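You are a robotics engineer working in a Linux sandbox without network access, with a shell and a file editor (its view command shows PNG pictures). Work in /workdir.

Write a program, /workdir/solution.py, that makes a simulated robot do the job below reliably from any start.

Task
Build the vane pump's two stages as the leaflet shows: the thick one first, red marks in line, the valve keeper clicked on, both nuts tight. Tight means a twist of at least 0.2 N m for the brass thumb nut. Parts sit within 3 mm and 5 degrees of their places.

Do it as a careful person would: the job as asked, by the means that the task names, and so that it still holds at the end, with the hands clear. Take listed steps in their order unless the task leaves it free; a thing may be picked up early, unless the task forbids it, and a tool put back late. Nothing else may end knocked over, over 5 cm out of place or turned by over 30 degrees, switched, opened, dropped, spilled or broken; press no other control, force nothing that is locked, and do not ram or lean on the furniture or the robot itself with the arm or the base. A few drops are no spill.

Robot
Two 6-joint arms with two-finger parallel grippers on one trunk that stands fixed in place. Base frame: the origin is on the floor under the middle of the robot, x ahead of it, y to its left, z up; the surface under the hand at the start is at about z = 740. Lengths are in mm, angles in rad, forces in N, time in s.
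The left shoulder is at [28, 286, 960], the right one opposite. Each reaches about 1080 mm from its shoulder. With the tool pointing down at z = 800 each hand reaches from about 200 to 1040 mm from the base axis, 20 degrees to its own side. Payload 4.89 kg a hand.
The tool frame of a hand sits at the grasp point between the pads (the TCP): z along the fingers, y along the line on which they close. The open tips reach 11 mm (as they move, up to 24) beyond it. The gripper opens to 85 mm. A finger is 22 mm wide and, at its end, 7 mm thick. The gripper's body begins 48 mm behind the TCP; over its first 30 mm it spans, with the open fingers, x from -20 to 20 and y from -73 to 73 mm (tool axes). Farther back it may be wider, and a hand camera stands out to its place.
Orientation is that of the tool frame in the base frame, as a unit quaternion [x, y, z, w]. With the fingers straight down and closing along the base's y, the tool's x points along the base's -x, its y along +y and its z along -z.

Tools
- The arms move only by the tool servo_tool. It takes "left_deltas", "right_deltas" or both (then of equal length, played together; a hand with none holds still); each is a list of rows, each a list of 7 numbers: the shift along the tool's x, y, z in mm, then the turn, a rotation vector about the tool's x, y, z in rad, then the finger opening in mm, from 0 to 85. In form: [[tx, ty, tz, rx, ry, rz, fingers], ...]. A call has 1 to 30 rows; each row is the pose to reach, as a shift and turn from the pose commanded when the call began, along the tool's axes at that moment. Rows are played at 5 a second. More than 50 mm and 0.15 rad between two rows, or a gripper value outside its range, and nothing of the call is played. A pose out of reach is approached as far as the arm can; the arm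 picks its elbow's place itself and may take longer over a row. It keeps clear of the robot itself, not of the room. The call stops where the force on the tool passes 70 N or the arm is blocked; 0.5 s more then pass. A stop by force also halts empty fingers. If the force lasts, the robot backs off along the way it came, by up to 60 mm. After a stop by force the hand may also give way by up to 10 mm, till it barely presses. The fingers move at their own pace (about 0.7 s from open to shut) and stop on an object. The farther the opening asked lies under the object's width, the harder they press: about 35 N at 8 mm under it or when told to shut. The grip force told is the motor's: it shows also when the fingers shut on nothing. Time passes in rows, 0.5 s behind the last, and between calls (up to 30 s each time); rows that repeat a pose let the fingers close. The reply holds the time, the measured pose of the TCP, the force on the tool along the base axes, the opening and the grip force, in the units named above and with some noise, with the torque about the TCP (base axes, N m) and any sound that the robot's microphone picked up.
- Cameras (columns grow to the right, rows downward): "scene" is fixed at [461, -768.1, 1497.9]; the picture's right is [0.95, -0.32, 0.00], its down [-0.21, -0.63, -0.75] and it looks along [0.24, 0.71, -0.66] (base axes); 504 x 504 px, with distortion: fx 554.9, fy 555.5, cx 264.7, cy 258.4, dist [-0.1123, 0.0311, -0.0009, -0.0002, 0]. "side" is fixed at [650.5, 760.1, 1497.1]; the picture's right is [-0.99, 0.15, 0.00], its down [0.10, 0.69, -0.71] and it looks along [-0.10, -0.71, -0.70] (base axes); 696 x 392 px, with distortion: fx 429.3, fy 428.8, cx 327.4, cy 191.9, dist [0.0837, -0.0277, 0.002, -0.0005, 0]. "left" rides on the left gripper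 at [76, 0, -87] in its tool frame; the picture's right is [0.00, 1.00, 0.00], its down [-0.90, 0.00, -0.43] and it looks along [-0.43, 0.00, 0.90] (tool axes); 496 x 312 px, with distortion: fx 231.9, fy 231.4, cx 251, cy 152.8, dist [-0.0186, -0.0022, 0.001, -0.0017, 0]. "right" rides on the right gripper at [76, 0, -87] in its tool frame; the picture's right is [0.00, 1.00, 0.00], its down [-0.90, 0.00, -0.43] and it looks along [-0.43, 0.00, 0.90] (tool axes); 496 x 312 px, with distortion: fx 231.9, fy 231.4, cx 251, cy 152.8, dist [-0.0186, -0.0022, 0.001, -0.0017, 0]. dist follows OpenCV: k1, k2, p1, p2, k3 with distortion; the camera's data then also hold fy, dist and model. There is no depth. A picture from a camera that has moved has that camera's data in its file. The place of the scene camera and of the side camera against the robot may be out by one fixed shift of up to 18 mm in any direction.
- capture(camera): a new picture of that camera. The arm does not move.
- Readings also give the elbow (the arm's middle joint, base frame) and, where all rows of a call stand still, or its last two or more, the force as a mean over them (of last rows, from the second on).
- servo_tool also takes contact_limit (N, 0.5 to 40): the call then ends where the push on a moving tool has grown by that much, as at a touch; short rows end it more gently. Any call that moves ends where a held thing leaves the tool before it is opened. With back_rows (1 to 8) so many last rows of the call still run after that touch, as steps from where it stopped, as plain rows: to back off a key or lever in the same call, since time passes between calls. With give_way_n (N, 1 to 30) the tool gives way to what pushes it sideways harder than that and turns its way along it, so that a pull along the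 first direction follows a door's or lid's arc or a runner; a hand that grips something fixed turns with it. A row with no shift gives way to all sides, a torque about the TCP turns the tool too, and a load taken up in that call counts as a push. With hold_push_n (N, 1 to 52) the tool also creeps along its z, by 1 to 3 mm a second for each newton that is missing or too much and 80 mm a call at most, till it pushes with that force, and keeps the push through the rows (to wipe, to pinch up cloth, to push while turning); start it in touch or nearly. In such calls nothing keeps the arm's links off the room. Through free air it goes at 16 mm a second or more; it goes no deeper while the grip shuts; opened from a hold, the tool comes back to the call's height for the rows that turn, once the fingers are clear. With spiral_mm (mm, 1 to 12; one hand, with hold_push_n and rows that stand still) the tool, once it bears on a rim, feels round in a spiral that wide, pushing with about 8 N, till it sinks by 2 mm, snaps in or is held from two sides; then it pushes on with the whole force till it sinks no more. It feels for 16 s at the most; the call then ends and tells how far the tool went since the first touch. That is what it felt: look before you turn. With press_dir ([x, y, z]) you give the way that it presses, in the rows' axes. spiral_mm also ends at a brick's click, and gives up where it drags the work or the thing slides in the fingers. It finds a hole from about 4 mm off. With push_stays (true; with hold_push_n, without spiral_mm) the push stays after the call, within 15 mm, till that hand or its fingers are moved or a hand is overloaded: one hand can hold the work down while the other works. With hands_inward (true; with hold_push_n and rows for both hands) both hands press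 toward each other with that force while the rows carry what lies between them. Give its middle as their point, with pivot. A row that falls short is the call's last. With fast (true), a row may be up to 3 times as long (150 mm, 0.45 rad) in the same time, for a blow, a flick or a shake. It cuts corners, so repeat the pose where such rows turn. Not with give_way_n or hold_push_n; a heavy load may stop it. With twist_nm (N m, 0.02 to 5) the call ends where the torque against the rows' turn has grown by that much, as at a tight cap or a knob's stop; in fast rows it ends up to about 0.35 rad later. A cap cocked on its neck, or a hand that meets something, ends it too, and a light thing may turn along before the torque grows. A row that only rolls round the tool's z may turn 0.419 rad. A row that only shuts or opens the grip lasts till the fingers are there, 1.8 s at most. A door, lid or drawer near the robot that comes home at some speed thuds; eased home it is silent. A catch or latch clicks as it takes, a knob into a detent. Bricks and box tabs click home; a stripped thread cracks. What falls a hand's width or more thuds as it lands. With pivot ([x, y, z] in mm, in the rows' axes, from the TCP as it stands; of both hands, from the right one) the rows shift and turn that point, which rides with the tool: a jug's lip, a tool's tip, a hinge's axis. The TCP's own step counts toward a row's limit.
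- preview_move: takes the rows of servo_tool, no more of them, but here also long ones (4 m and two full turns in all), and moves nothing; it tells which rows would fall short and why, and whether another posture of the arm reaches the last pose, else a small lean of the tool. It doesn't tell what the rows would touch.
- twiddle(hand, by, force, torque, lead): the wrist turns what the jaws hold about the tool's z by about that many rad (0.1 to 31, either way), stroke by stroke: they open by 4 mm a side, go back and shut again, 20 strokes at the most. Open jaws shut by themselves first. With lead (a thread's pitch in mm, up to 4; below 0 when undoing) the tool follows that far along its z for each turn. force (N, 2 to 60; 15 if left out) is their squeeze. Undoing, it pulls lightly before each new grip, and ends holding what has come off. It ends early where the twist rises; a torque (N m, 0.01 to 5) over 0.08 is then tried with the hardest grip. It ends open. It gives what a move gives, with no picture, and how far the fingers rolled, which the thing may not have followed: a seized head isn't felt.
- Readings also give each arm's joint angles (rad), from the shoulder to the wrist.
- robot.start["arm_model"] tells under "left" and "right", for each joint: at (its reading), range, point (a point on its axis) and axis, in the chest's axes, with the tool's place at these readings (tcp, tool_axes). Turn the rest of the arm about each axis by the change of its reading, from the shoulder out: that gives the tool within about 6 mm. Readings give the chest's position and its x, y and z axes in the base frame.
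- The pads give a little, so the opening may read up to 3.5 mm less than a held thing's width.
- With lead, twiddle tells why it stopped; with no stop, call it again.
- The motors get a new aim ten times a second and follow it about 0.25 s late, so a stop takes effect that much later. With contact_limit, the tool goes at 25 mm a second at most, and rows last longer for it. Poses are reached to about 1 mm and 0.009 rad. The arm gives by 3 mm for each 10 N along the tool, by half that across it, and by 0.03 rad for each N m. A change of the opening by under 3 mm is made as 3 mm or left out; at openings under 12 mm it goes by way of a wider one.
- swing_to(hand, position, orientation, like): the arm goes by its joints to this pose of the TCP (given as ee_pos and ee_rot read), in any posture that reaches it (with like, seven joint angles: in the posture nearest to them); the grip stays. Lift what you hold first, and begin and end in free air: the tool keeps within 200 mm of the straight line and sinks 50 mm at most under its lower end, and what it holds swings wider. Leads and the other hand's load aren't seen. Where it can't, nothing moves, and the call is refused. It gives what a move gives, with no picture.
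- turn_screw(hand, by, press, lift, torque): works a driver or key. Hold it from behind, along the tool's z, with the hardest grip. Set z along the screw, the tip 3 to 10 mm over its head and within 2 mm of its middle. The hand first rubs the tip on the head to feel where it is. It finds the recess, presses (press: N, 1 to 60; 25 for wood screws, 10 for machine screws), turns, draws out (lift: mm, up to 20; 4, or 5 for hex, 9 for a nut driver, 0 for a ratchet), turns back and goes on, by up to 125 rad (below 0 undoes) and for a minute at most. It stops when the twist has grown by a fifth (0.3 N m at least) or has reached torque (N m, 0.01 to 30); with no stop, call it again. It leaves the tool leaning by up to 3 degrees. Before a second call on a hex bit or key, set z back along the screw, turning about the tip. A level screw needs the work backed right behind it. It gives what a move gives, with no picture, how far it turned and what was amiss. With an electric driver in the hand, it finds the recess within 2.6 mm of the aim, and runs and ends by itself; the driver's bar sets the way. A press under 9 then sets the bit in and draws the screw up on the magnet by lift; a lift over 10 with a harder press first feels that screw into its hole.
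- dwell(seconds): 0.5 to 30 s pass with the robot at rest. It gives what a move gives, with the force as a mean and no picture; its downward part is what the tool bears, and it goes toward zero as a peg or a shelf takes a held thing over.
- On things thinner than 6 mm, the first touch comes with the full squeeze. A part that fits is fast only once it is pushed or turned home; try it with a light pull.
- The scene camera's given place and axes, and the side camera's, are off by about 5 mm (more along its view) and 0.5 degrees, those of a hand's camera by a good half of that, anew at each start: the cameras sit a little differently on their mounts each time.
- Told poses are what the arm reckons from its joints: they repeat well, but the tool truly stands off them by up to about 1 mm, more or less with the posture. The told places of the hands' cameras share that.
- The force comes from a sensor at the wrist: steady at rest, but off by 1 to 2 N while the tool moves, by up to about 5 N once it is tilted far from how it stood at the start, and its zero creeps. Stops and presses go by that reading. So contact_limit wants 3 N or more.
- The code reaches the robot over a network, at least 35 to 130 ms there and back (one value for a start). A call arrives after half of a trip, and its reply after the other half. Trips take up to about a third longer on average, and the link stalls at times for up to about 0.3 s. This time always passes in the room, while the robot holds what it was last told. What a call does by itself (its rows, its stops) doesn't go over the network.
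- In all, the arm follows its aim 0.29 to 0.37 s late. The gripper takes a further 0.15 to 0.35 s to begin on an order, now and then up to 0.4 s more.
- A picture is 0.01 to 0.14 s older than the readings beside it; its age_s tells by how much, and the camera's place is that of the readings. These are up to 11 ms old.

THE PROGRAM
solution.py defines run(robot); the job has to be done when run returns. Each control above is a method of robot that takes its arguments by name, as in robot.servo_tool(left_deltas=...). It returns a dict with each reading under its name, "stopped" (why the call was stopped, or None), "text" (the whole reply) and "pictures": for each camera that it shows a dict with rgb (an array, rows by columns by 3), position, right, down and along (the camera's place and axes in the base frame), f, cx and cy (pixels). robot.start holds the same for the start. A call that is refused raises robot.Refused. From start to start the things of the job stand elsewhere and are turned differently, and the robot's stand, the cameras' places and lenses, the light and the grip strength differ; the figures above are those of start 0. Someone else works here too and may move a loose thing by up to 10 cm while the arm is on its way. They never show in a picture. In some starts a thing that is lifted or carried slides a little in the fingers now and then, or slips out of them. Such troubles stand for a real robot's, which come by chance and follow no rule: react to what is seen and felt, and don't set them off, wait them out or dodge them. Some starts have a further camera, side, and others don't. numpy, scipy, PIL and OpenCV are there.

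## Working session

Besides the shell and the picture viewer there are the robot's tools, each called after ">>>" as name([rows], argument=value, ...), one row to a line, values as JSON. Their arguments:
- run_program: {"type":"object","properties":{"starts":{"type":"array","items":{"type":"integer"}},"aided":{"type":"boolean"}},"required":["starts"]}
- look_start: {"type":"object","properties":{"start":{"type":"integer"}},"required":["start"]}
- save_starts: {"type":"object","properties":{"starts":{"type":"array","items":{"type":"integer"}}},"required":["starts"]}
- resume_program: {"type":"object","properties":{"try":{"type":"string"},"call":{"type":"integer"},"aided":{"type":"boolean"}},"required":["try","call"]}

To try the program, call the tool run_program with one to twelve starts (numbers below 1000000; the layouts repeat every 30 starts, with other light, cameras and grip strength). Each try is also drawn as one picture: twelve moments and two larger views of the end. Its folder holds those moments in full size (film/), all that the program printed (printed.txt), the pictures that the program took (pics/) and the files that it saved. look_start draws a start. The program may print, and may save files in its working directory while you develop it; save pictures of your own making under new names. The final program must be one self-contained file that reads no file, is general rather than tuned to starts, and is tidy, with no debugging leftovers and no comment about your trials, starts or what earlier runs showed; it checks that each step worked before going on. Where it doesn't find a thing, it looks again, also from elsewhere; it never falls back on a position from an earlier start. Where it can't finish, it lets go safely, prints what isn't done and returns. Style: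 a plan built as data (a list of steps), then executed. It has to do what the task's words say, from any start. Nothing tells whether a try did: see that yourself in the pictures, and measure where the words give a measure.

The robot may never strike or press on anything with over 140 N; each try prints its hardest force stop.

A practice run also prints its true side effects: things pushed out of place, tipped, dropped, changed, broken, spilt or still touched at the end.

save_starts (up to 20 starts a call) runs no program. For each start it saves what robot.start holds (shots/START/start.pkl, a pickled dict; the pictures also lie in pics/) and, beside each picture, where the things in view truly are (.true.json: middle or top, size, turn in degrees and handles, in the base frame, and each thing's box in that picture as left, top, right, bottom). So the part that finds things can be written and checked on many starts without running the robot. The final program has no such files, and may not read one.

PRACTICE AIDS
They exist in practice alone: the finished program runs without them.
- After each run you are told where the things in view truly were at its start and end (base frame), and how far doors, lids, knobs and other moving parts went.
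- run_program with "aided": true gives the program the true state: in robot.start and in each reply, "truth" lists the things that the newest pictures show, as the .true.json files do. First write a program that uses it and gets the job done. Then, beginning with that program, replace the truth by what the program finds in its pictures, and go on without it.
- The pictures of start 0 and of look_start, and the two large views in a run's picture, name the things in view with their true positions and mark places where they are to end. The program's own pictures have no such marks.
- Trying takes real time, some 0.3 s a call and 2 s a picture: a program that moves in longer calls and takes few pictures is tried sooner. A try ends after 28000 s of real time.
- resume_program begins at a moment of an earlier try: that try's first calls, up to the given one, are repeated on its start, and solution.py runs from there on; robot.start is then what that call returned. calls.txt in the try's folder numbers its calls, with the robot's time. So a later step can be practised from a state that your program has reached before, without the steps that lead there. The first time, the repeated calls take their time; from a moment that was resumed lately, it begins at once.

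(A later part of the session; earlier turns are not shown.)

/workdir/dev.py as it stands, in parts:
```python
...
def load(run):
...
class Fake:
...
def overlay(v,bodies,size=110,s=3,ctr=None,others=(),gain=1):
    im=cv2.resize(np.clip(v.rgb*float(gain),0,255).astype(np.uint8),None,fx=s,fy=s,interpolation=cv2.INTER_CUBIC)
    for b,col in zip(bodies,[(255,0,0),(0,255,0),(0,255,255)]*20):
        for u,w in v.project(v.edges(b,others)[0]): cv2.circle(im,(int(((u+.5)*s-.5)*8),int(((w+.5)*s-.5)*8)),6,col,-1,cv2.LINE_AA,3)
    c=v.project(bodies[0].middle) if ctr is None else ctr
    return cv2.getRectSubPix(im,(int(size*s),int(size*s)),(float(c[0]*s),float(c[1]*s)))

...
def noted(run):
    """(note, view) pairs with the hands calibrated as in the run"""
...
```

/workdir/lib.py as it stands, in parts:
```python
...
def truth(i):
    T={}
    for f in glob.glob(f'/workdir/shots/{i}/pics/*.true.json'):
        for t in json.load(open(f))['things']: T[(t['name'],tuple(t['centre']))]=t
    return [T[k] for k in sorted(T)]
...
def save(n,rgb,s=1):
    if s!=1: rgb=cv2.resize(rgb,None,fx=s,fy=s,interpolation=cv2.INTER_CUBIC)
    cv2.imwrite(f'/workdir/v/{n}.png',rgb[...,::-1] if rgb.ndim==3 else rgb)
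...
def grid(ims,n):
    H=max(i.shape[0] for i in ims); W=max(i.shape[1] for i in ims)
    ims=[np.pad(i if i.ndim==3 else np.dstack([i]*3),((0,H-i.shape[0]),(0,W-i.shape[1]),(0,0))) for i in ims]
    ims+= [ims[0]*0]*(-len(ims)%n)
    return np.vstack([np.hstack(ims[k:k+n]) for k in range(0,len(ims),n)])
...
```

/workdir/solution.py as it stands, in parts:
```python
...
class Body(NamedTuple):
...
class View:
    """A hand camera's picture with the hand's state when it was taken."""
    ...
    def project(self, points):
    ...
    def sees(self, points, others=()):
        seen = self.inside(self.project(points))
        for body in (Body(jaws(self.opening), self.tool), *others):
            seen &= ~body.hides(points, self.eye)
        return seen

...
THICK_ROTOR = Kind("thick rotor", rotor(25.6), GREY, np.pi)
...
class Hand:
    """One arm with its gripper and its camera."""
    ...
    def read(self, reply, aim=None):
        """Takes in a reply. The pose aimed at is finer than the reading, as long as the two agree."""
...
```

>>> run_program(starts=[3,4,5,7,8,9,11,12], aided=true)

```text
start 3: the program ran to its end; ended at 1015 s after 397 calls; force stops 0; side effects: none; picture: runs/018_start3/film.png
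truly, at the start (base frame, mm): thick stator middle [558.0, 277.0, 753.0], turned -138.0 degrees; thick rotor middle [462.0, 152.0, 753.0], turned 92.0 degrees; long vane middle [530.0, -133.0, 761.0], turned -90.0 degrees; long vane middle [530.0, -173.0, 761.0], turned -90.0 degrees; thin stator middle [590.0, 412.0, 749.0], turned -156.0 degrees; thin rotor middle [509.0, 1.0, 749.0], turned 61.0 degrees; short vane middle [488.0, -64.0, 749.0], turned 4.0 degrees; short vane middle [618.0, -371.0, 749.0], turned -169.0 degrees; black middle plate middle [434.0, 311.0, 745.0], turned 153.0 degrees; silver end plate middle [756.0, 341.0, 755.0], turned 159.0 degrees; exhaust valve middle [655.0, -269.0, 745.0], turned 172.0 degrees; inlet strainer middle [588.0, -98.0, 755.0], turned 42.0 degrees; blue oil baffle middle [658.0, -153.0, 756.0], turned -81.0 degrees; spacer sleeve middle [403.0, 23.0, 753.0], turned -25.0 degrees; spacer sleeve middle [717.0, -53.0, 753.0], turned -87.0 degrees; valve keeper middle [570.0, -358.0, 746.0], turned 42.0 degrees
truly, at the end (base frame, mm): thick stator middle [620.0, 70.0, 781.0], turned -90.0 degrees; thick rotor middle [623.0, 70.0, 781.0], turned -90.0 degrees; long vane middle [624.0, 56.0, 781.0], turned 91.0 degrees; long vane middle [623.0, 84.0, 781.0], turned 90.0 degrees; thin stator middle [620.0, 69.0, 813.0], turned -90.0 degrees; thin rotor middle [624.0, 70.0, 813.0], turned 90.0 degrees; short vane middle [624.0, 54.0, 813.0], turned 88.0 degrees; short vane middle [624.0, 84.0, 813.0], turned -90.0 degrees; black middle plate middle [620.0, 70.0, 799.0], turned -90.0 degrees; silver end plate middle [620.0, 69.0, 837.0], turned -90.0 degrees; exhaust valve middle [604.0, 70.0, 839.0], turned -98.0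 degrees; inlet strainer middle [619.0, -13.0, 765.0], turned 132.0 degrees; blue oil baffle middle [620.0, 69.0, 862.0], turned 90.0 degrees; spacer sleeve middle [621.0, 34.0, 847.0], turned -24.0 degrees; spacer sleeve middle [619.0, 106.0, 847.0], turned -57.0 degrees; valve keeper middle [604.0, 69.0, 851.0], turned 106.0 degrees
The pump is built.

start 4: the program ran to its end; ended at 476 s after 230 calls; force stops 0; side effects: none; picture: runs/018_start4/film.png
truly, at the start (base frame, mm): thick stator middle [459.0, 198.0, 753.0], turned -168.0 degrees; thick rotor middle [751.0, 367.0, 753.0], turned 79.0 degrees; long vane middle [589.0, -149.0, 761.0], turned -114.0 degrees; long vane middle [573.0, -186.0, 761.0], turned -114.0 degrees; thin stator middle [550.0, 430.0, 749.0], turned 33.0 degrees; thin rotor middle [429.0, 325.0, 749.0], turned 172.0 degrees; short vane middle [495.0, 34.0, 749.0], turned -110.0 degrees; short vane middle [647.0, -64.0, 749.0], turned -71.0 degrees; black middle plate middle [602.0, 300.0, 745.0], turned -91.0 degrees; silver end plate middle [801.0, 465.0, 755.0], turned -117.0 degrees; exhaust valve middle [693.0, -57.0, 745.0], turned 72.0 degrees; inlet strainer middle [541.0, -12.0, 755.0], turned 57.0 degrees; blue oil baffle middle [696.0, -140.0, 756.0], turned -83.0 degrees; spacer sleeve middle [416.0, -22.0, 753.0], turned -98.0 degrees; spacer sleeve middle [714.0, 33.0, 753.0], turned 2.0 degrees; valve keeper middle [806.0, -270.0, 746.0], turned -27.0 degrees
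truly, at the end (base frame, mm): thick stator middle [621.0, 120.0, 781.0], turned -90.0 degrees; thick rotor middle [623.0, 120.0, 781.0], turned 90.0 degrees; long vane middle [623.0, 106.0, 781.0], turned -92.0 degrees; long vane middle [578.0, -191.0, 756.0], turned 151.0 degrees; thin stator middle [550.0, 430.0, 749.0], turned 33.0 degrees; thin rotor middle [429.0, 325.0, 749.0], turned 172.0 degrees; short vane middle [495.0, 34.0, 749.0], turned -110.0 degrees; short vane middle [647.0, -64.0, 749.0], turned -71.0 degrees; black middle plate middle [602.0, 300.0, 745.0], turned -91.0 degrees; silver end plate middle [801.0, 465.0, 755.0], turned -117.0 degrees; exhaust valve middle [693.0, -57.0, 745.0], turned 72.0 degrees; inlet strainer middle [541.0, -12.0, 755.0], turned 57.0 degrees; blue oil baffle middle [696.0, -140.0, 756.0], turned -83.0 degrees; spacer sleeve middle [416.0, -22.0, 753.0], turned -98.0 degrees; spacer sleeve middle [714.0, 33.0, 753.0], turned 2.0 degrees; valve keeper middle [806.0, -270.0, 746.0], turned -27.0 degrees
Stopped: no long vane was found. Not fitted: long vane, middle plate, thin stator, thin rotor, short vane, short vane, end plate, exhaust valve, valve keeper, spacer sleeve, spacer sleeve, oil baffle, thumb nut, thumb nut, inlet strainer.

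start 5: the program ran to its end; ended at 428 s after 216 calls; force stops 0; side effects: none; picture: runs/018_start5/film.png
truly, at the start (base frame, mm): thick stator middle [675.0, 96.0, 753.0], turned -25.0 degrees; thick rotor middle [632.0, 361.0, 753.0], turned 23.0 degrees; long vane middle [420.0, -153.0, 761.0], turned -99.0 degrees; long vane middle [414.0, -193.0, 761.0], turned -99.0 degrees; thin stator middle [529.0, 202.0, 749.0], turned -36.0 degrees; thin rotor middle [436.0, 395.0, 749.0], turned -89.0 degrees; short vane middle [713.0, -249.0, 749.0], turned 28.0 degrees; short vane middle [405.0, -82.0, 749.0], turned -37.0 degrees; black middle plate middle [401.0, 145.0, 745.0], turned 84.0 degrees; silver end plate middle [437.0, 314.0, 755.0], turned 180.0 degrees; exhaust valve middle [664.0, -143.0, 745.0], turned -22.0 degrees; inlet strainer middle [462.0, -418.0, 755.0], turned -2.0 degrees; blue oil baffle middle [639.0, -254.0, 756.0], turned -62.0 degrees; spacer sleeve middle [463.0, -72.0, 753.0], turned -118.0 degrees; spacer sleeve middle [717.0, 5.0, 753.0], turned 149.0 degrees; valve keeper middle [709.0, -55.0, 746.0], turned -142.0 degrees
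truly, at the end (base frame, mm): thick stator middle [571.0, 20.0, 781.0], turned -90.0 degrees; thick rotor middle [573.0, 20.0, 781.0], turned -91.0 degrees; long vane middle [573.0, 6.0, 781.0], turned 88.0 degrees; long vane middle [417.0, -177.0, 760.0], turned -100.0 degrees; thin stator middle [529.0, 202.0, 749.0], turned -36.0 degrees; thin rotor middle [436.0, 395.0, 749.0], turned -89.0 degrees; short vane middle [713.0, -249.0, 749.0], turned 28.0 degrees; short vane middle [405.0, -82.0, 749.0], turned -37.0 degrees; black middle plate middle [401.0, 145.0, 745.0], turned 84.0 degrees; silver end plate middle [437.0, 314.0, 755.0], turned 180.0 degrees; exhaust valve middle [664.0, -143.0, 745.0], turned -22.0 degrees; inlet strainer middle [462.0, -418.0, 755.0], turned -2.0 degrees; blue oil baffle middle [639.0, -254.0, 756.0], turned -62.0 degrees; spacer sleeve middle [463.0, -72.0, 753.0], turned -118.0 degrees; spacer sleeve middle [717.0, 5.0, 753.0], turned 149.0 degrees; valve keeper middle [709.0, -55.0, 746.0], turned -142.0 degrees
Stopped: no long vane was found. Not fitted: long vane, middle plate, thin stator, thin rotor, short vane, short vane, end plate, exhaust valve, valve keeper, spacer sleeve, spacer sleeve, oil baffle, thumb nut, thumb nut, inlet strainer.

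start 7: the program ran to its end; ended at 939 s after 557 calls; force stops 0; side effects: none; picture: runs/018_start7/film.png
truly, at the start (base frame, mm): thick stator middle [735.0, 333.0, 753.0], turned 172.0 degrees; thick rotor middle [801.0, 140.0, 753.0], turned -170.0 degrees; long vane middle [514.0, -149.0, 761.0], turned -90.0 degrees; long vane middle [514.0, -189.0, 761.0], turned -90.0 degrees; thin stator middle [526.0, 56.0, 749.0], turned 152.0 degrees; thin rotor middle [694.0, 224.0, 749.0], turned -140.0 degrees; short vane middle [582.0, -40.0, 749.0], turned 128.0 degrees; short vane middle [477.0, -23.0, 749.0], turned 49.0 degrees; black middle plate middle [523.0, 197.0, 745.0], turned 98.0 degrees; silver end plate middle [514.0, 352.0, 755.0], turned 19.0 degrees; exhaust valve middle [605.0, 196.0, 745.0], turned 149.0 degrees; inlet strainer middle [570.0, -310.0, 755.0], turned -56.0 degrees; blue oil baffle middle [668.0, -264.0, 756.0], turned -57.0 degrees; spacer sleeve middle [445.0, -2.0, 753.0], turned 84.0 degrees; spacer sleeve middle [799.0, -27.0, 753.0], turned -119.0 degrees; valve keeper middle [509.0, -327.0, 746.0], turned -93.0 degrees
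truly, at the end (base frame, mm): thick stator middle [671.0, 20.0, 781.0], turned -90.0 degrees; thick rotor middle [674.0, 20.0, 781.0], turned 90.0 degrees; long vane middle [674.0, 5.0, 781.0], turned 90.0 degrees; long vane middle [674.0, 34.0, 781.0], turned 90.0 degrees; thin stator middle [671.0, 20.0, 813.0], turned -90.0 degrees; thin rotor middle [673.0, 20.0, 813.0], turned 90.0 degrees; short vane middle [673.0, 6.0, 813.0], turned 91.0 degrees; short vane middle [674.0, 34.0, 813.0], turned 90.0 degrees; black middle plate middle [670.0, 19.0, 799.0], turned -91.0 degrees; silver end plate middle [669.0, 20.0, 837.0], turned -90.0 degrees; exhaust valve middle [653.0, 21.0, 839.0], turned 57.0 degrees; inlet strainer middle [570.0, -310.0, 755.0], turned -56.0 degrees; blue oil baffle middle [751.0, -132.0, 742.0], turned -128.0 degrees; spacer sleeve middle [670.0, -16.0, 847.0], turned 54.0 degrees; spacer sleeve middle [670.0, 56.0, 847.0], turned -80.0 degrees; valve keeper middle [653.0, 20.0, 851.0], turned -30.0 degrees
Stopped: the oil baffle could not be picked up. Not fitted: oil baffle, thumb nut, thumb nut, inlet strainer.

start 8: the program ran to its end; ended at 1023 s after 399 calls; force stops 0; side effects: none; picture: runs/018_start8/film.png
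truly, at the start (base frame, mm): thick stator middle [537.0, 132.0, 753.0], turned 93.0 degrees; thick rotor middle [778.0, 18.0, 753.0], turned 63.0 degrees; long vane middle [532.0, -182.0, 761.0], turned -85.0 degrees; long vane middle [535.0, -222.0, 761.0], turned -85.0 degrees; thin stator middle [765.0, 204.0, 749.0], turned 114.0 degrees; thin rotor middle [487.0, 244.0, 749.0], turned -47.0 degrees; short vane middle [591.0, -186.0, 749.0], turned 55.0 degrees; short vane middle [600.0, -148.0, 749.0], turned -42.0 degrees; black middle plate middle [498.0, 6.0, 745.0], turned -89.0 degrees; silver end plate middle [604.0, 326.0, 755.0], turned -44.0 degrees; exhaust valve middle [651.0, -418.0, 745.0], turned -3.0 degrees; inlet strainer middle [622.0, -321.0, 755.0], turned 34.0 degrees; blue oil baffle middle [769.0, -278.0, 756.0], turned -103.0 degrees; spacer sleeve middle [576.0, -27.0, 753.0], turned -82.0 degrees; spacer sleeve middle [659.0, -198.0, 753.0], turned 50.0 degrees; valve keeper middle [444.0, 88.0, 746.0], turned -77.0 degrees
truly, at the end (base frame, mm): thick stator middle [670.0, 20.0, 781.0], turned -91.0 degrees; thick rotor middle [674.0, 20.0, 781.0], turned -90.0 degrees; long vane middle [674.0, 35.0, 781.0], turned 91.0 degrees; long vane middle [673.0, 5.0, 781.0], turned 89.0 degrees; thin stator middle [670.0, 20.0, 813.0], turned -90.0 degrees; thin rotor middle [674.0, 20.0, 813.0], turned -90.0 degrees; short vane middle [674.0, 35.0, 813.0], turned 92.0 degrees; short vane middle [674.0, 5.0, 813.0], turned 90.0 degrees; black middle plate middle [670.0, 20.0, 799.0], turned -90.0 degrees; silver end plate middle [669.0, 20.0, 837.0], turned -90.0 degrees; exhaust valve middle [653.0, 20.0, 839.0], turned 117.0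 degrees; inlet strainer middle [670.0, -62.0, 765.0], turned 127.0 degrees; blue oil baffle middle [670.0, 20.0, 862.0], turned 90.0 degrees; spacer sleeve middle [670.0, 56.0, 847.0], turned -51.0 degrees; spacer sleeve middle [670.0, -15.0, 847.0], turned 49.0 degrees; valve keeper middle [653.0, 20.0, 851.0], turned -107.0 degrees
The pump is built.

start 9: the program ran to its end; ended at 1044 s after 401 calls; force stops 0; side effects: none; picture: runs/018_start9/film.png
truly, at the start (base frame, mm): thick stator middle [628.0, 280.0, 753.0], turned -172.0 degrees; thick rotor middle [537.0, 254.0, 753.0], turned -158.0 degrees; long vane middle [552.0, -123.0, 761.0], turned -89.0 degrees; long vane middle [552.0, -163.0, 761.0], turned -89.0 degrees; thin stator middle [548.0, 95.0, 749.0], turned 89.0 degrees; thin rotor middle [475.0, 159.0, 749.0], turned 32.0 degrees; short vane middle [524.0, -16.0, 749.0], turned 22.0 degrees; short vane middle [533.0, -54.0, 749.0], turned 34.0 degrees; black middle plate middle [757.0, 265.0, 745.0], turned 57.0 degrees; silver end plate middle [495.0, 344.0, 755.0], turned 75.0 degrees; exhaust valve middle [692.0, -378.0, 745.0], turned -119.0 degrees; inlet strainer middle [479.0, -176.0, 755.0], turned -153.0 degrees; blue oil baffle middle [743.0, -185.0, 756.0], turned -101.0 degrees; spacer sleeve middle [473.0, 84.0, 753.0], turned 11.0 degrees; spacer sleeve middle [645.0, -416.0, 753.0], turned -1.0 degrees; valve keeper middle [791.0, -52.0, 746.0], turned 108.0 degrees
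truly, at the end (base frame, mm): thick stator middle [671.0, 20.0, 781.0], turned -90.0 degrees; thick rotor middle [674.0, 20.0, 781.0], turned 89.0 degrees; long vane middle [674.0, 5.0, 781.0], turned 89.0 degrees; long vane middle [674.0, 34.0, 781.0], turned 90.0 degrees; thin stator middle [670.0, 19.0, 813.0], turned -90.0 degrees; thin rotor middle [674.0, 20.0, 813.0], turned -90.0 degrees; short vane middle [674.0, 34.0, 813.0], turned 92.0 degrees; black middle plate middle [671.0, 20.0, 799.0], turned -90.0 degrees; silver end plate middle [669.0, 20.0, 837.0], turned -90.0 degrees; exhaust valve middle [653.0, 19.0, 839.0], turned -29.0 degrees; inlet strainer middle [670.0, -62.0, 765.0], turned -63.0 degrees; blue oil baffle middle [671.0, 19.0, 862.0], turned 90.0 degrees; spacer sleeve middle [670.0, 55.0, 847.0], turned 9.0 degrees; spacer sleeve middle [669.0, -16.0, 847.0], turned 39.0 degrees; valve keeper middle [653.0, 20.0, 851.0], turned 78.0 degrees; brass thumb nut middle [670.0, 56.0, 872.0], turned -158.0 degrees
The pump is built.

start 11: the program ran to its end; ended at 891 s after 513 calls; force stops 0; side effects: none; picture: runs/018_start11/film.png
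truly, at the start (base frame, mm): thick stator middle [776.0, 263.0, 753.0], turned -99.0 degrees; thick rotor middle [735.0, 368.0, 753.0], turned -53.0 degrees; long vane middle [671.0, -160.0, 761.0], turned -102.0 degrees; long vane middle [663.0, -199.0, 761.0], turned -102.0 degrees; thin stator middle [662.0, 163.0, 749.0], turned 10.0 degrees; thin rotor middle [899.0, 247.0, 749.0], turned -40.0 degrees; short vane middle [594.0, -107.0, 749.0], turned 110.0 degrees; short vane middle [554.0, -162.0, 749.0], turned 4.0 degrees; black middle plate middle [647.0, -11.0, 745.0], turned -61.0 degrees; silver end plate middle [602.0, 295.0, 755.0], turned 115.0 degrees; exhaust valve middle [884.0, -367.0, 745.0], turned -156.0 degrees; inlet strainer middle [724.0, -415.0, 755.0], turned 4.0 degrees; blue oil baffle middle [798.0, -214.0, 756.0], turned -115.0 degrees; spacer sleeve middle [906.0, -77.0, 753.0], turned 63.0 degrees; spacer sleeve middle [913.0, 67.0, 753.0], turned -77.0 degrees; valve keeper middle [666.0, -334.0, 746.0], turned 154.0 degrees
truly, at the end (base frame, mm): thick stator middle [770.0, 21.0, 781.0], turned -90.0 degrees; thick rotor middle [773.0, 20.0, 781.0], turned -88.0 degrees; long vane middle [772.0, 36.0, 781.0], turned -86.0 degrees; long vane middle [773.0, 5.0, 781.0], turned 90.0 degrees; thin stator middle [771.0, 20.0, 813.0], turned -90.0 degrees; thin rotor middle [773.0, 20.0, 813.0], turned -90.0 degrees; short vane middle [774.0, 34.0, 813.0], turned -90.0 degrees; short vane middle [774.0, 5.0, 813.0], turned 90.0 degrees; black middle plate middle [771.0, 20.0, 799.0], turned -90.0 degrees; silver end plate middle [769.0, 20.0, 837.0], turned -90.0 degrees; exhaust valve middle [753.0, 20.0, 839.0], turned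 -64.0 degrees; inlet strainer middle [724.0, -415.0, 755.0], turned 4.0 degrees; blue oil baffle middle [776.0, -131.0, 750.0], turned -132.0 degrees; spacer sleeve middle [770.0, -15.0, 847.0], turned 34.0 degrees; spacer sleeve middle [770.0, 56.0, 847.0], turned -17.0 degrees; valve keeper middle [753.0, 20.0, 851.0], turned -176.0 degrees
Stopped: the oil baffle could not be picked up. Not fitted: oil baffle, thumb nut, thumb nut, inlet strainer.

start 12: the program ran to its end; ended at 631 s after 318 calls; force stops 0; side effects: none; picture: runs/018_start12/film.png
truly, at the start (base frame, mm): thick stator middle [667.0, 241.0, 753.0], turned -56.0 degrees; thick rotor middle [526.0, 248.0, 753.0], turned 100.0 degrees; long vane middle [431.0, -131.0, 761.0], turned -93.0 degrees; long vane middle [429.0, -171.0, 761.0], turned -93.0 degrees; thin stator middle [405.0, 418.0, 749.0], turned 76.0 degrees; thin rotor middle [424.0, 167.0, 749.0], turned -84.0 degrees; short vane middle [554.0, -39.0, 759.0], turned -128.0 degrees; short vane middle [489.0, -267.0, 749.0], turned -96.0 degrees; black middle plate middle [434.0, 260.0, 745.0], turned -16.0 degrees; silver end plate middle [596.0, 371.0, 755.0], turned -164.0 degrees; exhaust valve middle [444.0, 66.0, 745.0], turned -51.0 degrees; inlet strainer middle [557.0, -330.0, 755.0], turned -14.0 degrees; blue oil baffle middle [541.0, -236.0, 756.0], turned -94.0 degrees; spacer sleeve middle [366.0, 147.0, 753.0], turned -119.0 degrees; spacer sleeve middle [492.0, -102.0, 753.0], turned -57.0 degrees; valve keeper middle [345.0, -40.0, 746.0], turned 137.0 degrees
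truly, at the end (base frame, mm): thick stator middle [570.0, 71.0, 781.0], turned -90.0 degrees; thick rotor middle [574.0, 70.0, 781.0], turned -90.0 degrees; long vane middle [573.0, 55.0, 781.0], turned 87.0 degrees; long vane middle [574.0, 84.0, 781.0], turned 88.0 degrees; thin stator middle [570.0, 70.0, 813.0], turned -90.0 degrees; thin rotor middle [573.0, 70.0, 813.0], turned 89.0 degrees; short vane middle [480.0, 101.0, 742.0], turned 73.0 degrees; short vane middle [573.0, 55.0, 813.0], turned 87.0 degrees; black middle plate middle [570.0, 70.0, 799.0], turned -90.0 degrees; silver end plate middle [596.0, 371.0, 755.0], turned -164.0 degrees; exhaust valve middle [444.0, 66.0, 745.0], turned -51.0 degrees; inlet strainer middle [557.0, -330.0, 755.0], turned -14.0 degrees; blue oil baffle middle [541.0, -236.0, 756.0], turned -94.0 degrees; spacer sleeve middle [366.0, 147.0, 753.0], turned -119.0 degrees; spacer sleeve middle [492.0, -102.0, 753.0], turned -57.0 degrees; valve keeper middle [345.0, -40.0, 746.0], turned 137.0 degrees
Stopped: no short vane was found. Not fitted: short vane, end plate, exhaust valve, valve keeper, spacer sleeve, spacer sleeve, oil baffle, thumb nut, thumb nut, inlet strainer.
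```

```bash
cd /workdir; for s in 4 5 12; do echo "#### $s"; awk '/=====/{n++; buf=""} {buf=buf"\n"$0} END{print buf}' runs/018_start$s/log.txt | cut -c1-260 | sed 's/np.float64//g' | head -30; done; for s in 7 11; do echo "#### $s"; awk '/=====/{n++; buf=""} {buf=buf"\n"$0} END{print buf}' runs/018_start$s/log.txt | cut -c1-200 | sed 's/np.float64//g'| head -24; done; grep -h -B3 -A1 "  !\|lost" runs/018_start{3,8,9}/log.txt | grep -v snap | cut -c1-200 | head -60
```

```text
#### 4

===== long vane call 129
hold right 3.5 rolls [(1.0), (1.0)] lean 0.03
hover 0.66 [0.8, 0.9, -0.0]
grip 5.3 33.0 [0.3, -0.2, 0.5]
  ! 136 stopped in row 5 (right hand): the held thing left the tool; the commanded pose is now the measured one []
lost 0.0 stopped in row 5 (right hand): the held thing left the tool; the commanded pose is now the measured one
stock [('oil baffle', [695.0, -141.0, 756.0], (0.67)), ('thumb nut', [463.0, -78.0, 748.0], (0.76)), ('short vane', [646.0, -65.0, 749.0], (0.56)), ('exhaust valve', [692.0, -58.0, 745.0], (0.49)), ('long vane', [641.0, 
stock []
stock [('short vane', [584.0, -187.0, 749.0], (0.26))]
#### 5

===== long vane call 111
hold right 3.2 rolls [(-2.0), (1.1)] lean 0.03
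hover 0.56 [2.7, 10.5, -0.0]
hold right 3.3 rolls [(-2.1), (1.1)] lean 0.03
hover 0.49 [-0.1, 1.3, 0.0]
grip 0.0 29.1 [0.0, -0.3, 1.3]
stock [('short vane', [405.0, -82.0, 748.0], (0.52)), ('spacer sleeve', [463.0, -73.0, 753.0], (0.44))]
stock [('inlet strainer', [467.0, -618.0, 755.0], (0.28)), ('short vane', [419.0, -175.0, 748.0], (0.27))]
stock [('short vane', [418.0, -176.0, 748.0], (0.36)), ('spacer sleeve', [471.0, -582.0, 753.0], (0.29))]
#### 12

===== short vane call 233
stock []
stock []
#### 7

===== oil baffle call 345
hold right 2.1 rolls [(-1.0), (1.1)] lean 0.0
hover 0.77 [0.5, -0.7, -0.0]
grip 44.0 42.1 [-0.3, 0.2, 0.7]
gauge [0.2, 0.2, -0.1] [0.0, 0.2, -0.1] 0.73 TRUE [-1.2, -0.2, -0.4] yaw 0 tilt 0
  ! 355 stopped in row 4 (right hand): the held thing left the tool; the commanded pose is now the measured one []
lost 35.2 stopped in row 4 (right hand): the held thing left the tool; the commanded pose is now the measured one
stock [('oil baffle', [765.0, -117.0, 742.0], (0.28))]
stock []
hold right 81.9 rolls [(0.7), (1.1)] lean 0.0
hover 0.83 [-0.4, -0.1, -0.0]
descent stopped [0.1, -0.9, 7.7] [-0.8, 0.7, 1.2]
stock [('oil baffle', [753.0, -132.0, 742.0], (0.83)), ('thumb nut', [623.0, -179.0, 748.0], (0.8))]
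hold right 73.0 rolls [(0.7), (1.1)] lean 0.0
hover 0.82 [-0.5, 0.1, 0.2]
descent stopped [-0.4, -0.6, 7.6] [-0.6, -0.3, 1.8]
stock [('oil baffle', [753.0, -132.0, 742.0], (0.84)), ('thumb nut', [623.0, -179.0, 748.0], (0.81))]
hold right 78.4 rolls [(0.7), (1.1)] lean 0.0
hover 0.82 [-0.2, 0.2, -0.0]
descent stopped [-0.3, -0.8, 7.7] [-0.4, 0.4, 1.5]
stock [('oil baffle', [753.0, -132.0, 742.0], (0.84)), ('thumb nut', [623.0, -179.0, 748.0], (0.8))]
hold right 75.4 rolls [(0.7), (1.1)] lean 0.0
hover 0.82 [-0.7, -0.0, 0.0]
#### 11

===== oil baffle call 341
hold right 3.6 rolls [(1.0), (1.2)] lean 0.0
hover 0.75 [1.0, 0.4, -0.0]
grip 44.0 25.5 [-0.1, -0.6, 0.4]
gauge [-0.0, 0.2, 0.3] [0.0, -0.5, 0.0] 0.69 TRUE [-0.2, -2.1, 0.6] yaw -180 tilt 0
  ! 351 stopped in row 7 (right hand): the held thing left the tool; the commanded pose is now the measured one ['heard: thud']
lost 34.8 stopped in row 7 (right hand): the held thing left the tool; the commanded pose is now the measured one
stock [('oil baffle', [775.0, -128.0, 742.0], (0.77)), ('thumb nut', [899.0, -118.0, 748.0], (0.69))]
hold right 37.8 rolls [(0.5), (-1.9)] lean -0.39
hover 0.78 [-1.0, 0.8, 0.0]
descent stopped [1.0, -0.4, 7.5] [-0.1, 0.1, 0.9]
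stock [('oil baffle', [774.0, -126.0, 742.0], (0.75)), ('thumb nut', [899.0, -118.0, 748.0], (0.67))]
hold right 12.1 rolls [(0.6), (1.2)] lean 0.0
hover 0.69 [0.7, 0.1, 0.0]
descent stopped [0.7, -0.7, 7.3] [0.6, -0.4, 0.6]
stock [('oil baffle', [775.0, -127.0, 742.0], (0.72)), ('thumb nut', [899.0, -118.0, 748.0], (0.67))]
hold right 28.1 rolls [(0.5), (-1.9)] lean -0.39
hover 0.79 [-1.2, 0.8, 0.0]
descent stopped [0.6, -0.3, 7.4] [0.6, 0.2, 1.3]
stock [('oil baffle', [774.0, -126.0, 742.0], (0.77)), ('thumb nut', [899.0, -118.0, 748.0], (0.68))]
hold right 9.6 rolls [(0.6), (1.2)] lean 0.0
hover 0.7 [0.8, 0.2, 0.1]
descent stopped [0.0, -0.9, 7.3] [0.0, -0.9, 1.5]
spiral [0.4, -1.4, -2.3] [0.9, -0.4, 7.3] stopped in row 3 (right hand): it sank and bears again, or is held from two sides; the commanded pose is now the measured one
open [-0.1, 0.5, 0.5] []
placed [0.3, -1.1, -0.8] 0.68 TRUE [0.6, -1.0, 0.0] yaw 106 tilt 0
press 30 True [0.1, -0.9, -2.2]
--
lower False [0.2, -0.3, -1.8] [-0.2, 0.3, 1.7] []
open [-0.0, 0.2, 0.8] []
placed [0.1, -0.2, -1.5] 0.7 TRUE [0.4, -0.2, 0.0] yaw -107 tilt 0
press 30 True [0.2, 0.6, -0.5]
--
lower False [0.1, -0.5, -1.9] [2.1, -0.1, 0.5] []
open [0.7, 0.1, 0.5] []
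placed [-0.0, -0.4, -1.0] 0.69 TRUE [-0.0, 0.1, 0.0] yaw 78 tilt 0
press 30 True [0.7, 1.3, -1.2]
```

```bash
cd /workdir; grep -B8 -A8 "  !" runs/018_start12/log.txt | cut -c1-220 | sed 's/np.float64//g' | head -40; echo; awk '/===== long vane/{n++} n>=1' runs/018_start5/log.txt | head -14 | cut -c1-200| sed 's/np.float64//g'; grep -h "gauge" runs/018_start*/log.txt | awk -F'[][,]' '{ if ($2>1.2||$2<-1.2||$4>1.2||$4<-1.2|| $7>1 || $7<-1) print }' | cut -c1-150; grep -h "mark" runs/018_start*/log.txt | tr '\n' ';'
```

```text
lower False [-0.3, -0.2, 0.6] [-0.3, -0.9, -1.1] []
open [-0.3, -0.9, -0.0] []
placed [0.0, 0.0, 0.0] 0.0 TRUE [0.2, -0.7, 0.2] yaw 0 tilt 0
===== short vane call 195
hold right 5.2 rolls [(0.5), (1.0)] lean 0.03
hover 0.56 [0.8, 0.1, -0.3]
grip 4.9 32.3 [-0.1, 0.0, -0.2]
gauge [-0.6, 0.2, -0.5] [-0.0, -0.2, -0.0] 0.45 TRUE [-1.0, -1.1, 0.5] yaw 0 tilt 2
  ! 205 stopped in row 5 (right hand): the held thing left the tool; the commanded pose is now the measured one []
lost 0.0 stopped in row 5 (right hand): the held thing left the tool; the commanded pose is now the measured one
stock [('thumb nut', [666.0, -36.0, 748.0], (0.7)), ('spacer sleeve', [492.0, -102.0, 753.0], (0.7)), ('exhaust valve', [444.0, 67.0, 746.0], (0.6)), ('short vane', [480.0, 97.0, 749.0], np.
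hold right 5.1 rolls [(-1.7), (1.0)] lean 0.03
hover 0.65 [0.3, -0.8, -0.1]
grip 5.2 32.0 [-0.5, 0.4, 0.0]
gauge [-0.3, -0.2, 0.2] [0.0, 0.0, -0.0] 0.52 TRUE [-0.3, 1.1, 0.6] yaw 180 tilt 2
gauge [0.1, -0.0, 0.0] [0.0, 0.1, 0.0] 0.37 TRUE [-1.1, -1.5, 0.6] yaw 180 tilt 2
lower True [-0.1, -0.4, 6.4] [-0.5, 0.4, 0.7] []

===== long vane call 93
hold right 4.4 rolls [(-2.1), (1.1)] lean 0.03
hover 0.59 [-0.1, -1.1, -0.1]
grip 5.3 36.4 [0.1, -0.4, 0.4]
gauge [-0.2, 0.1, 0.2] [-0.0, -0.2, 0.0] 0.23 TRUE [0.3, 1.1, 0.3] yaw 180 tilt 1
gauge [-0.5, 0.2, 0.5] [-0.0, -0.6, 0.0] 0.35 TRUE [-0.3, -1.2, 0.7] yaw -180 tilt 1
lower False [-0.8, -0.2, -0.9] [-0.2, 0.2, 0.4] []
open [0.0, -0.1, 0.5] []
placed [0.0, 0.0, 0.0] 0.0 TRUE [-0.7, 0.7, 0.5] yaw 178 tilt 0
===== long vane call 111
hold right 3.2 rolls [(-2.0), (1.1)] lean 0.03
hover 0.56 [2.7, 10.5, -0.0]
hold right 3.3 rolls [(-2.1), (1.1)] lean 0.03
hover 0.49 [-0.1, 1.3, 0.0]
gauge [0.5, -0.0, 1.4] [-0.0, -0.2, -0.0] 0.25 TRUE [-0.2, -0.0, -0.3] yaw -180 tilt 0
gauge [-0.1, 0.4, -1.3] [0.0, 0.1, 0.2] 0.69 TRUE [1.3, -0.7, 0.3] yaw 0 tilt 0
gauge [-0.3, 0.0, 3.1] [-0.0, 0.2, 0.1] 0.55 TRUE [-0.2, 2.3, -0.3] yaw 0 tilt 180
gauge [0.6, 0.1, 1.6] [-0.0, -0.4, 0.0] 0.44 TRUE [-1.7, -1.0, -0.7] yaw 0 tilt 1
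gauge [0.2, 0.1, 2.9] [-0.0, 1.3, -0.1] 0.62 TRUE [0.5, -0.9, -0.6] yaw 0 tilt 1
gauge [-0.3, -0.0, 0.7] [-0.0, 1.1, 0.0] 0.46 
mark left 0.75 0.83;mark left 0.71 0.0;mark left 0.65 0.76;mark left 0.78 0.9;mark right 0.71 0.01;mark left 0.82 0.8;mark left 0.77 0.8;mark left 0.7 0.74;mark left 0.79 0.73;mark left 0.75 0.78;mark left 0.73 0.02;mark left 0.76 0.79;mark left 0.72 0.01;mark left 0.75 0.71;mark left 0.74 0.02;mark left 0.71 0.72;mark left 0.82 0.01;mark left 0.77 0.82;mark left 0.74 0.01;mark left 0.73 0.81;mark left 0.77 0.75;mark left 0.79 0.01;mark left 0.74 0.75;
```

```bash
cd /workdir; cat > t13.py <<'EOF'
import solution as S, numpy as np, sys
from dev import *
ims=[]
for run,name,pos in (('018_start4','long vane',(578,-191,756)),('018_start5','long vane',(417,-177,760)),('018_start12','short vane',(480,101,742)),('018_start7','baffle',(751,-132,742)),('018_start11','baffle',(776,-131,750))):
    R=load(run); H={s:S.Hand(Fake(R[0][2]),s) for s in('left','right')}
    c=[]; last=None
    for i,(n,kw,r) in enumerate(R[1:]):
        if n=='capture':
            h=H[kw['camera']]; v=S.View(h,r['pictures'][h.side])
            t=[t for t in r.get('truth',[]) if name in t['name'] and np.linalg.norm(np.array(t['centre'])-pos)<10]
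            if t and v.sees(np.array([pos],float)).all(): c.append((np.linalg.norm(v.eye-pos),i,v,t[0]))
        elif n!='note':
            for h in H.values(): h.read(r)
    c.sort(key=lambda a:a[0])
    print(run,c[0][3],[(round(a[0]),a[1]) for a in c[:6]])
    for a in (c[0],c[-1] if len(c)<4 else c[3]): ims.append(overlay(a[2],[],120,2.1,ctr=a[2].project(np.array(pos,float)),gain=1.3))
save('a',grid(ims,4))
EOF
python t13.py
```

```text
018_start4 {'name': 'long vane', 'centre': [573.0, -186.0, 761.0], 'size': [12.0, 5.0, 25.0], 'yaw': -114.0, 'tilt': 0, 'foot_top_z': [748.0, 773.0]} [(128, 134), (139, 155), (153, 138), (161, 159), (162, 130), (173, 151)]
018_start5 {'name': 'long vane', 'centre': [416.0, -178.0, 760.0], 'size': [12.0, 5.0, 25.0], 'yaw': -100.0, 'tilt': 90, 'foot_top_z': [754.0, 766.0]} [(136, 138), (163, 130), (168, 134), (268, 223), (272, 181), (277, 147)]
018_start12 {'name': 'short vane', 'centre': [480.0, 101.0, 742.0], 'size': [12.0, 5.0, 17.0], 'yaw': 73.0, 'tilt': 90, 'foot_top_z': [740.0, 745.0]} [(246, 275), (255, 273), (288, 253), (292, 286), (295, 303), (300, 251)]
018_start7 {'name': 'blue oil baffle', 'centre': [751.0, -132.0, 742.0], 'size': [98.0, 44.0, 4.0], 'yaw': -128.0, 'tilt': 0, 'foot_top_z': [740.0, 744.0]} [(158, 523), (158, 555), (158, 587), (158, 619), (158, 507), (158, 603)]
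018_start11 {'name': 'blue oil baffle', 'centre': [773.0, -127.0, 751.0], 'size': [98.0, 44.0, 4.0], 'yaw': -129.0, 'tilt': 10, 'foot_top_z': [739.0, 762.0]} [(136, 528), (151, 508), (152, 492), (152, 460), (157, 574), (160, 558)]
```

View /workdir/v/a.png

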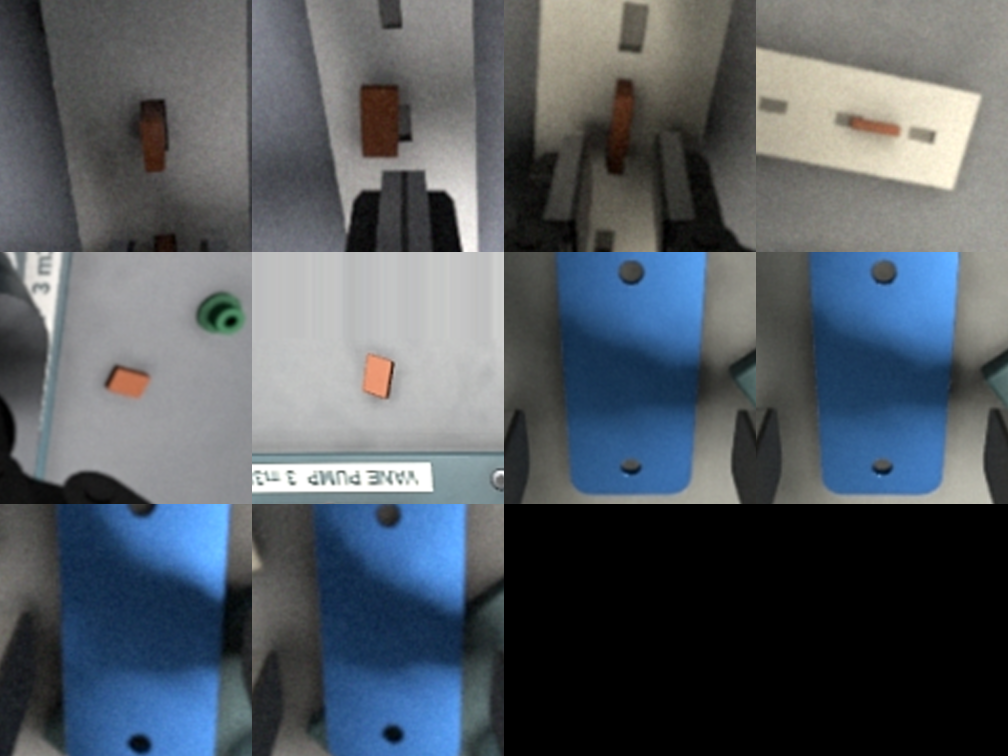

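```bash
cd /workdir; cat > hist.py <<'EOF'
import sys, numpy as np
from dev import load
run,name=sys.argv[1:3]; lo,hi=(int(a) for a in sys.argv[3:5]) if len(sys.argv)>3 else (0,9999)
R=load(run); n=0; last=None
for nm,kw,r in R[1:]:
    if nm=='note': continue
    n+=1
    if not lo<=n<=hi: continue
    t=[(t['centre'],t['yaw'],t['tilt']) for t in r.get('truth',[]) if name in t['name']]
    side='left' if 'left_deltas' in kw or kw.get('camera')=='left' or kw.get('hand')=='left' else 'right'
    if len(sys.argv)>3 or (t and t!=last): print(n,nm[:5],side[0],r.get('time'),r.get(side+'_ee_pos'),r.get(side+'_grip_width'),t if nm=='capture' or t!=last else '',(r.get('stopped') or '')[:70])
    if t: last=t
EOF
python hist.py 018_start5 "long vane" 93 118; python hist.py 018_start4 "long vane" 133 139;  python hist.py 018_start7 baffle 351 360; python hist.py 018_start11 baffle 347 356;python hist.py 018_start12 "short vane" 202 208
```

```text
93 captu l None None None [([420.0, -153.0, 761.0], -99.0, 0), ([414.0, -193.0, 761.0], -99.0, 0)] 
94 servo l 188.6 [350.4, 449.1, 1052.0] 42.8  
95 servo r 193.9 [419.7, -150.4, 825.7] 16.8  
96 captu r None None None [([420.0, -153.0, 761.0], -99.0, 0), ([414.0, -193.0, 761.0], -99.0, 0)] 
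97 servo r 194.9 [420.5, -151.5, 802.2] 16.8  
98 servo r 196.5 [420.4, -151.7, 790.3] 16.8  
99 captu r None None None [([420.0, -153.0, 761.0], -99.0, 0), ([414.0, -193.0, 761.0], -99.0, 0)] 
100 servo r 198.4 [420.4, -151.7, 790.4] 5.3 [([420.0, -153.0, 761.0], -107.0, 1), ([414.0, -193.0, 761.0], -99.0, 0)] 
101 servo r 200.1 [420.2, -151.7, 816.2] 4.8 [([420.0, -154.0, 786.0], -107.0, 1), ([416.0, -178.0, 760.0], -100.0, 90)] 
102 captu r None None None [([420.0, -154.0, 786.0], -107.0, 1), ([416.0, -178.0, 760.0], -100.0, 90)] 
103 servo r 205.0 [527.2, -44.1, 931.5] 4.8 [([528.0, -43.0, 902.0], 29.0, 1), ([416.0, -178.0, 760.0], -100.0, 90)] 
104 servo r 207.9 [574.1, 4.1, 932.1] 4.8 [([574.0, 5.0, 902.0], 90.0, 1), ([416.0, -178.0, 760.0], -100.0, 90)] 
105 captu r None None None [([574.0, 5.0, 902.0], 90.0, 1), ([416.0, -178.0, 760.0], -100.0, 90)] 
106 servo r 210.2 [573.6, 3.0, 840.1] 4.8 [([573.0, 5.0, 810.0], 90.0, 1), ([416.0, -178.0, 760.0], -100.0, 90)] 
107 servo r 212.0 [573.1, 3.3, 821.5] 4.8 [([573.0, 5.0, 792.0], 90.0, 1), ([416.0, -178.0, 760.0], -100.0, 90)] 
108 captu r None None None [([573.0, 5.0, 792.0], 90.0, 1), ([416.0, -178.0, 760.0], -100.0, 90)] 
109 servo r 213.7 [573.1, 3.3, 821.6] 12.0 [([573.0, 6.0, 781.0], 88.0, 0), ([416.0, -178.0, 760.0], -100.0, 90)] 
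110 servo r 215.8 [573.2, 3.5, 916.7] 12.0  
111 captu r None None None [([573.0, 6.0, 781.0], 88.0, 0), ([416.0, -178.0, 760.0], -100.0, 90)] 
112 servo r 220.5 [462.4, -134.8, 916.8] 16.8  
113 servo r 223.8 [412.9, -195.5, 827.7] 16.8  
114 captu r None None None [([573.0, 6.0, 781.0], 88.0, 0), ([416.0, -178.0, 760.0], -100.0, 90)] 
115 servo r 225.2 [412.7, -195.8, 916.1] 16.8  
116 servo r 227.3 [415.7, -184.5, 826.6] 16.8  
117 captu r None None None [([573.0, 6.0, 781.0], 88.0, 0), ([416.0, -178.0, 760.0], -100.0, 90)] 
118 servo r 228.5 [417.0, -184.0, 802.6] 16.8  
133 servo r 267.6 [574.3, -182.9, 789.5] 16.8 [([623.0, 106.0, 781.0], -92.0, 0), ([573.0, -186.0, 761.0], -114.0, 0)] 
134 captu r None None None [([623.0, 106.0, 781.0], -92.0, 0), ([573.0, -186.0, 761.0], -114.0, 0)] 
135 servo r 269.8 [574.3, -182.9, 789.5] 5.3 [([623.0, 106.0, 781.0], -92.0, 0), ([573.0, -186.0, 761.0], -119.0, 1)] 
136 servo r 271.4 [573.9, -183.0, 814.2] 0.0 [([623.0, 106.0, 781.0], -92.0, 0), ([578.0, -191.0, 756.0], 151.0, 90)] stopped in row 5 (right hand): the held thing left the tool; the comma
137 captu r None None None [([623.0, 106.0, 781.0], -92.0, 0), ([578.0, -191.0, 756.0], 151.0, 90)] 
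138 servo r 273.3 [574.0, -183.0, 814.2] 16.8  
139 servo r 274.8 [573.6, -183.1, 914.7] 16.8  
351 servo r 610.2 [668.7, -265.9, 776.4] 44.0 [([668.0, -264.0, 756.0], -57.0, 0)] 
352 servo r 611.9 [668.8, -265.8, 801.1] 44.0 [([668.0, -265.0, 781.0], -57.0, 0)] 
353 captu r None None None [([668.0, -265.0, 781.0], -57.0, 0)] 
354 servo r 617.0 [671.1, -8.5, 911.8] 44.0 [([670.0, -9.0, 891.0], 75.0, 0)] 
355 servo r 618.0 [672.0, 20.6, 912.2] 35.2 [([702.0, -42.0, 807.0], -177.0, 69)] stopped in row 4 (right hand): the held thing left the tool; the comma
356 captu r None None None [([689.0, -64.0, 792.0], -142.0, 104)] 
357 servo r 622.4 [349.0, -449.2, 1050.3] 35.2 [([751.0, -132.0, 742.0], -128.0, 0)] 
358 servo l 627.7 [580.0, -39.5, 934.6] 85.2  
359 captu l None None None [([751.0, -132.0, 742.0], -128.0, 0)] 
360 servo l 629.9 [580.6, 80.4, 934.9] 85.2  
347 captu r None None None [([798.0, -214.0, 756.0], -115.0, 0)] 
348 servo r 622.1 [798.5, -212.6, 775.5] 44.0  
349 servo r 623.9 [798.6, -212.8, 800.5] 44.0 [([798.0, -214.0, 781.0], -115.0, 0)] 
350 captu r None None None [([798.0, -214.0, 781.0], -115.0, 0)] 
351 servo r 626.1 [779.8, -68.0, 912.9] 34.8 [([773.0, -127.0, 751.0], -129.0, 10)] stopped in row 7 (right hand): the held thing left the tool; the comma
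352 captu r None None None [([773.0, -127.0, 751.0], -129.0, 10)] 
353 servo r 627.2 [779.8, -68.2, 913.4] 34.8  
354 servo r 631.9 [689.9, -128.8, 935.0] 85.1  
355 captu r None None None [([773.0, -127.0, 751.0], -129.0, 10)] 
356 servo r 634.4 [689.7, -7.2, 935.2] 85.1  
202 servo r 414.1 [552.7, -40.2, 784.1] 4.9 [([553.0, -39.0, 759.0], -125.0, 2), ([489.0, -267.0, 749.0], -96.0, 0)] 
203 servo r 415.8 [552.9, -40.3, 809.0] 4.9 [([553.0, -39.0, 784.0], -125.0, 2), ([489.0, -267.0, 749.0], -96.0, 0)] 
204 captu r None None None [([553.0, -39.0, 784.0], -125.0, 2), ([489.0, -267.0, 749.0], -96.0, 0)] 
205 servo r 417.5 [556.0, -20.0, 923.9] 0.0 [([480.0, 101.0, 742.0], 73.0, 90), ([489.0, -267.0, 749.0], -96.0, 0)] stopped in row 5 (right hand): the held thing left the tool; the comma
206 captu r None None None [([480.0, 101.0, 742.0], 73.0, 90), ([489.0, -267.0, 749.0], -96.0, 0)] 
207 servo r 421.9 [466.2, -79.7, 935.1] 85.1  
208 captu r None None None [([480.0, 101.0, 742.0], 73.0, 90), ([489.0, -267.0, 749.0], -96.0, 0)] 
```

```bash
cd /workdir; grep -n -B6 -A6 "tilt 180" runs/018_start*/log.txt | cut -c1-170 | sed 's/np.float64//g' | head -40; python - <<'EOF'
from lib import *
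for i in range(30):
    print(i,[(t['name'],t['tilt'],t['foot_top_z']) for t in truth(i) if t['tilt']>2 or (t['foot_top_z'][0]>741 and 'long' not in t['name'] and 'baffle' not in t['name'])],end='; ')
EOF
```

```text
runs/018_start4/log.txt-19-  ! 86 stopped in row 11 (left hand): the held thing left the tool; the commanded pose is now the measured one ['heard: thud']
runs/018_start4/log.txt-20-lost 26.7 stopped in row 11 (left hand): the held thing left the tool; the commanded pose is now the measured one
runs/018_start4/log.txt-21-stock [('middle plate', [601.0, 299.0, 745.0], (0.64)), ('thick rotor', [759.0, 387.0, 753.0], (0.59)), ('thumb nut', [704.
runs/018_start4/log.txt-22-hold left 2.8 rolls [(1.2), (-1.3)] lean -0.0
runs/018_start4/log.txt-23-hover 0.79 [0.2, 0.9, 0.1]
runs/018_start4/log.txt-24-grip 35.3 31.4 [0.0, 0.7, 0.4]
runs/018_start4/log.txt:25:gauge [0.1, 0.2, -0.2] [0.0, -0.1, -0.0] 0.61 TRUE [0.0, 0.1, -0.4] yaw 0 tilt 180
runs/018_start4/log.txt:26:gauge [-0.3, 0.0, 3.1] [-0.0, 0.2, 0.1] 0.55 TRUE [-0.2, 2.3, -0.3] yaw 0 tilt 180
runs/018_start4/log.txt-27-lower False [-0.1, -0.5, 0.1] [1.3, -3.8, 0.1] []
runs/018_start4/log.txt-28-open [0.8, -0.2, 0.4] []
runs/018_start4/log.txt:29:placed [0.0, 0.0, 0.0] 0.0 TRUE [-0.4, 0.9, 0.2] yaw 0 tilt 180
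runs/018_start4/log.txt-30-===== long vane call 112
runs/018_start4/log.txt-31-hold right 4.5 rolls [(0.9), (1.0)] lean 0.03
runs/018_start4/log.txt-32-hover 0.69 [0.8, 0.3, -0.2]
runs/018_start4/log.txt-33-grip 5.3 33.4 [0.4, -0.4, 0.3]
runs/018_start4/log.txt-34-gauge [-0.2, -0.0, 0.1] [-0.0, 0.0, -0.0] 0.3 TRUE [0.0, -0.3, 0.4] yaw 0 tilt 1
runs/018_start4/log.txt-35-gauge [-0.2, 0.0, 0.2] [0.0, -0.2, -0.0] 0.35 TRUE [-0.2, -0.1, 0.3] yaw 0 tilt 1
0 []; 1 [('short vane', 0, [750.0, 767.0])]; 2 []; 3 []; 4 []; 5 []; 6 [('short vane', 0, [750.0, 767.0])]; 7 []; 8 []; 9 []; 10 []; 11 []; 12 [('short vane', 0, [750.0, 767.0])]; 13 [('short vane', 0, [750.0, 767.0])]; 14 []; 15 []; 16 []; 17 []; 18 [('short vane', 0, [750.0, 767.0])]; 19 [('short vane', 90, [740.0, 752.0])]; 20 []; 21 []; 22 []; 23 []; 24 []; 25 []; 26 []; 27 []; 28 []; 29 []; 
```

```bash
cd /workdir; cat > t14.py <<'EOF'
import solution as S, numpy as np
from dev import *
ims=[]
job,N=noted('018_start4')
for n,v in N:
    if n['label'] in('hover','around') and 'thick rotor' in n['name']:
        b=S.Body(S.THICK_ROTOR.shape,n['pose'])
        ims.append(overlay(v,[],110,4,ctr=v.project(b.middle),gain=1.5))
save('a',grid(ims,2))
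EOF
python t14.py; python hist.py 018_start4 "thick rotor" 82 88
```

```text
82 captu l None None None [([751.0, 367.0, 753.0], 79.0, 0)] 
83 servo l 177.6 [750.9, 367.3, 780.6] 35.3  
84 servo l 179.4 [750.6, 367.3, 804.8] 35.3 [([751.0, 367.0, 777.0], 79.0, 0)] 
85 captu l None None None [([751.0, 367.0, 777.0], 79.0, 0)] 
86 servo l 182.5 [713.0, 294.1, 930.1] 26.7 [([759.0, 388.0, 753.0], -100.0, 180)] stopped in row 11 (left hand): the held thing left the tool; the comma
87 captu l None None None [([759.0, 388.0, 753.0], -100.0, 180)] 
88 servo l 185.9 [623.3, 233.8, 934.9] 85.1  
```

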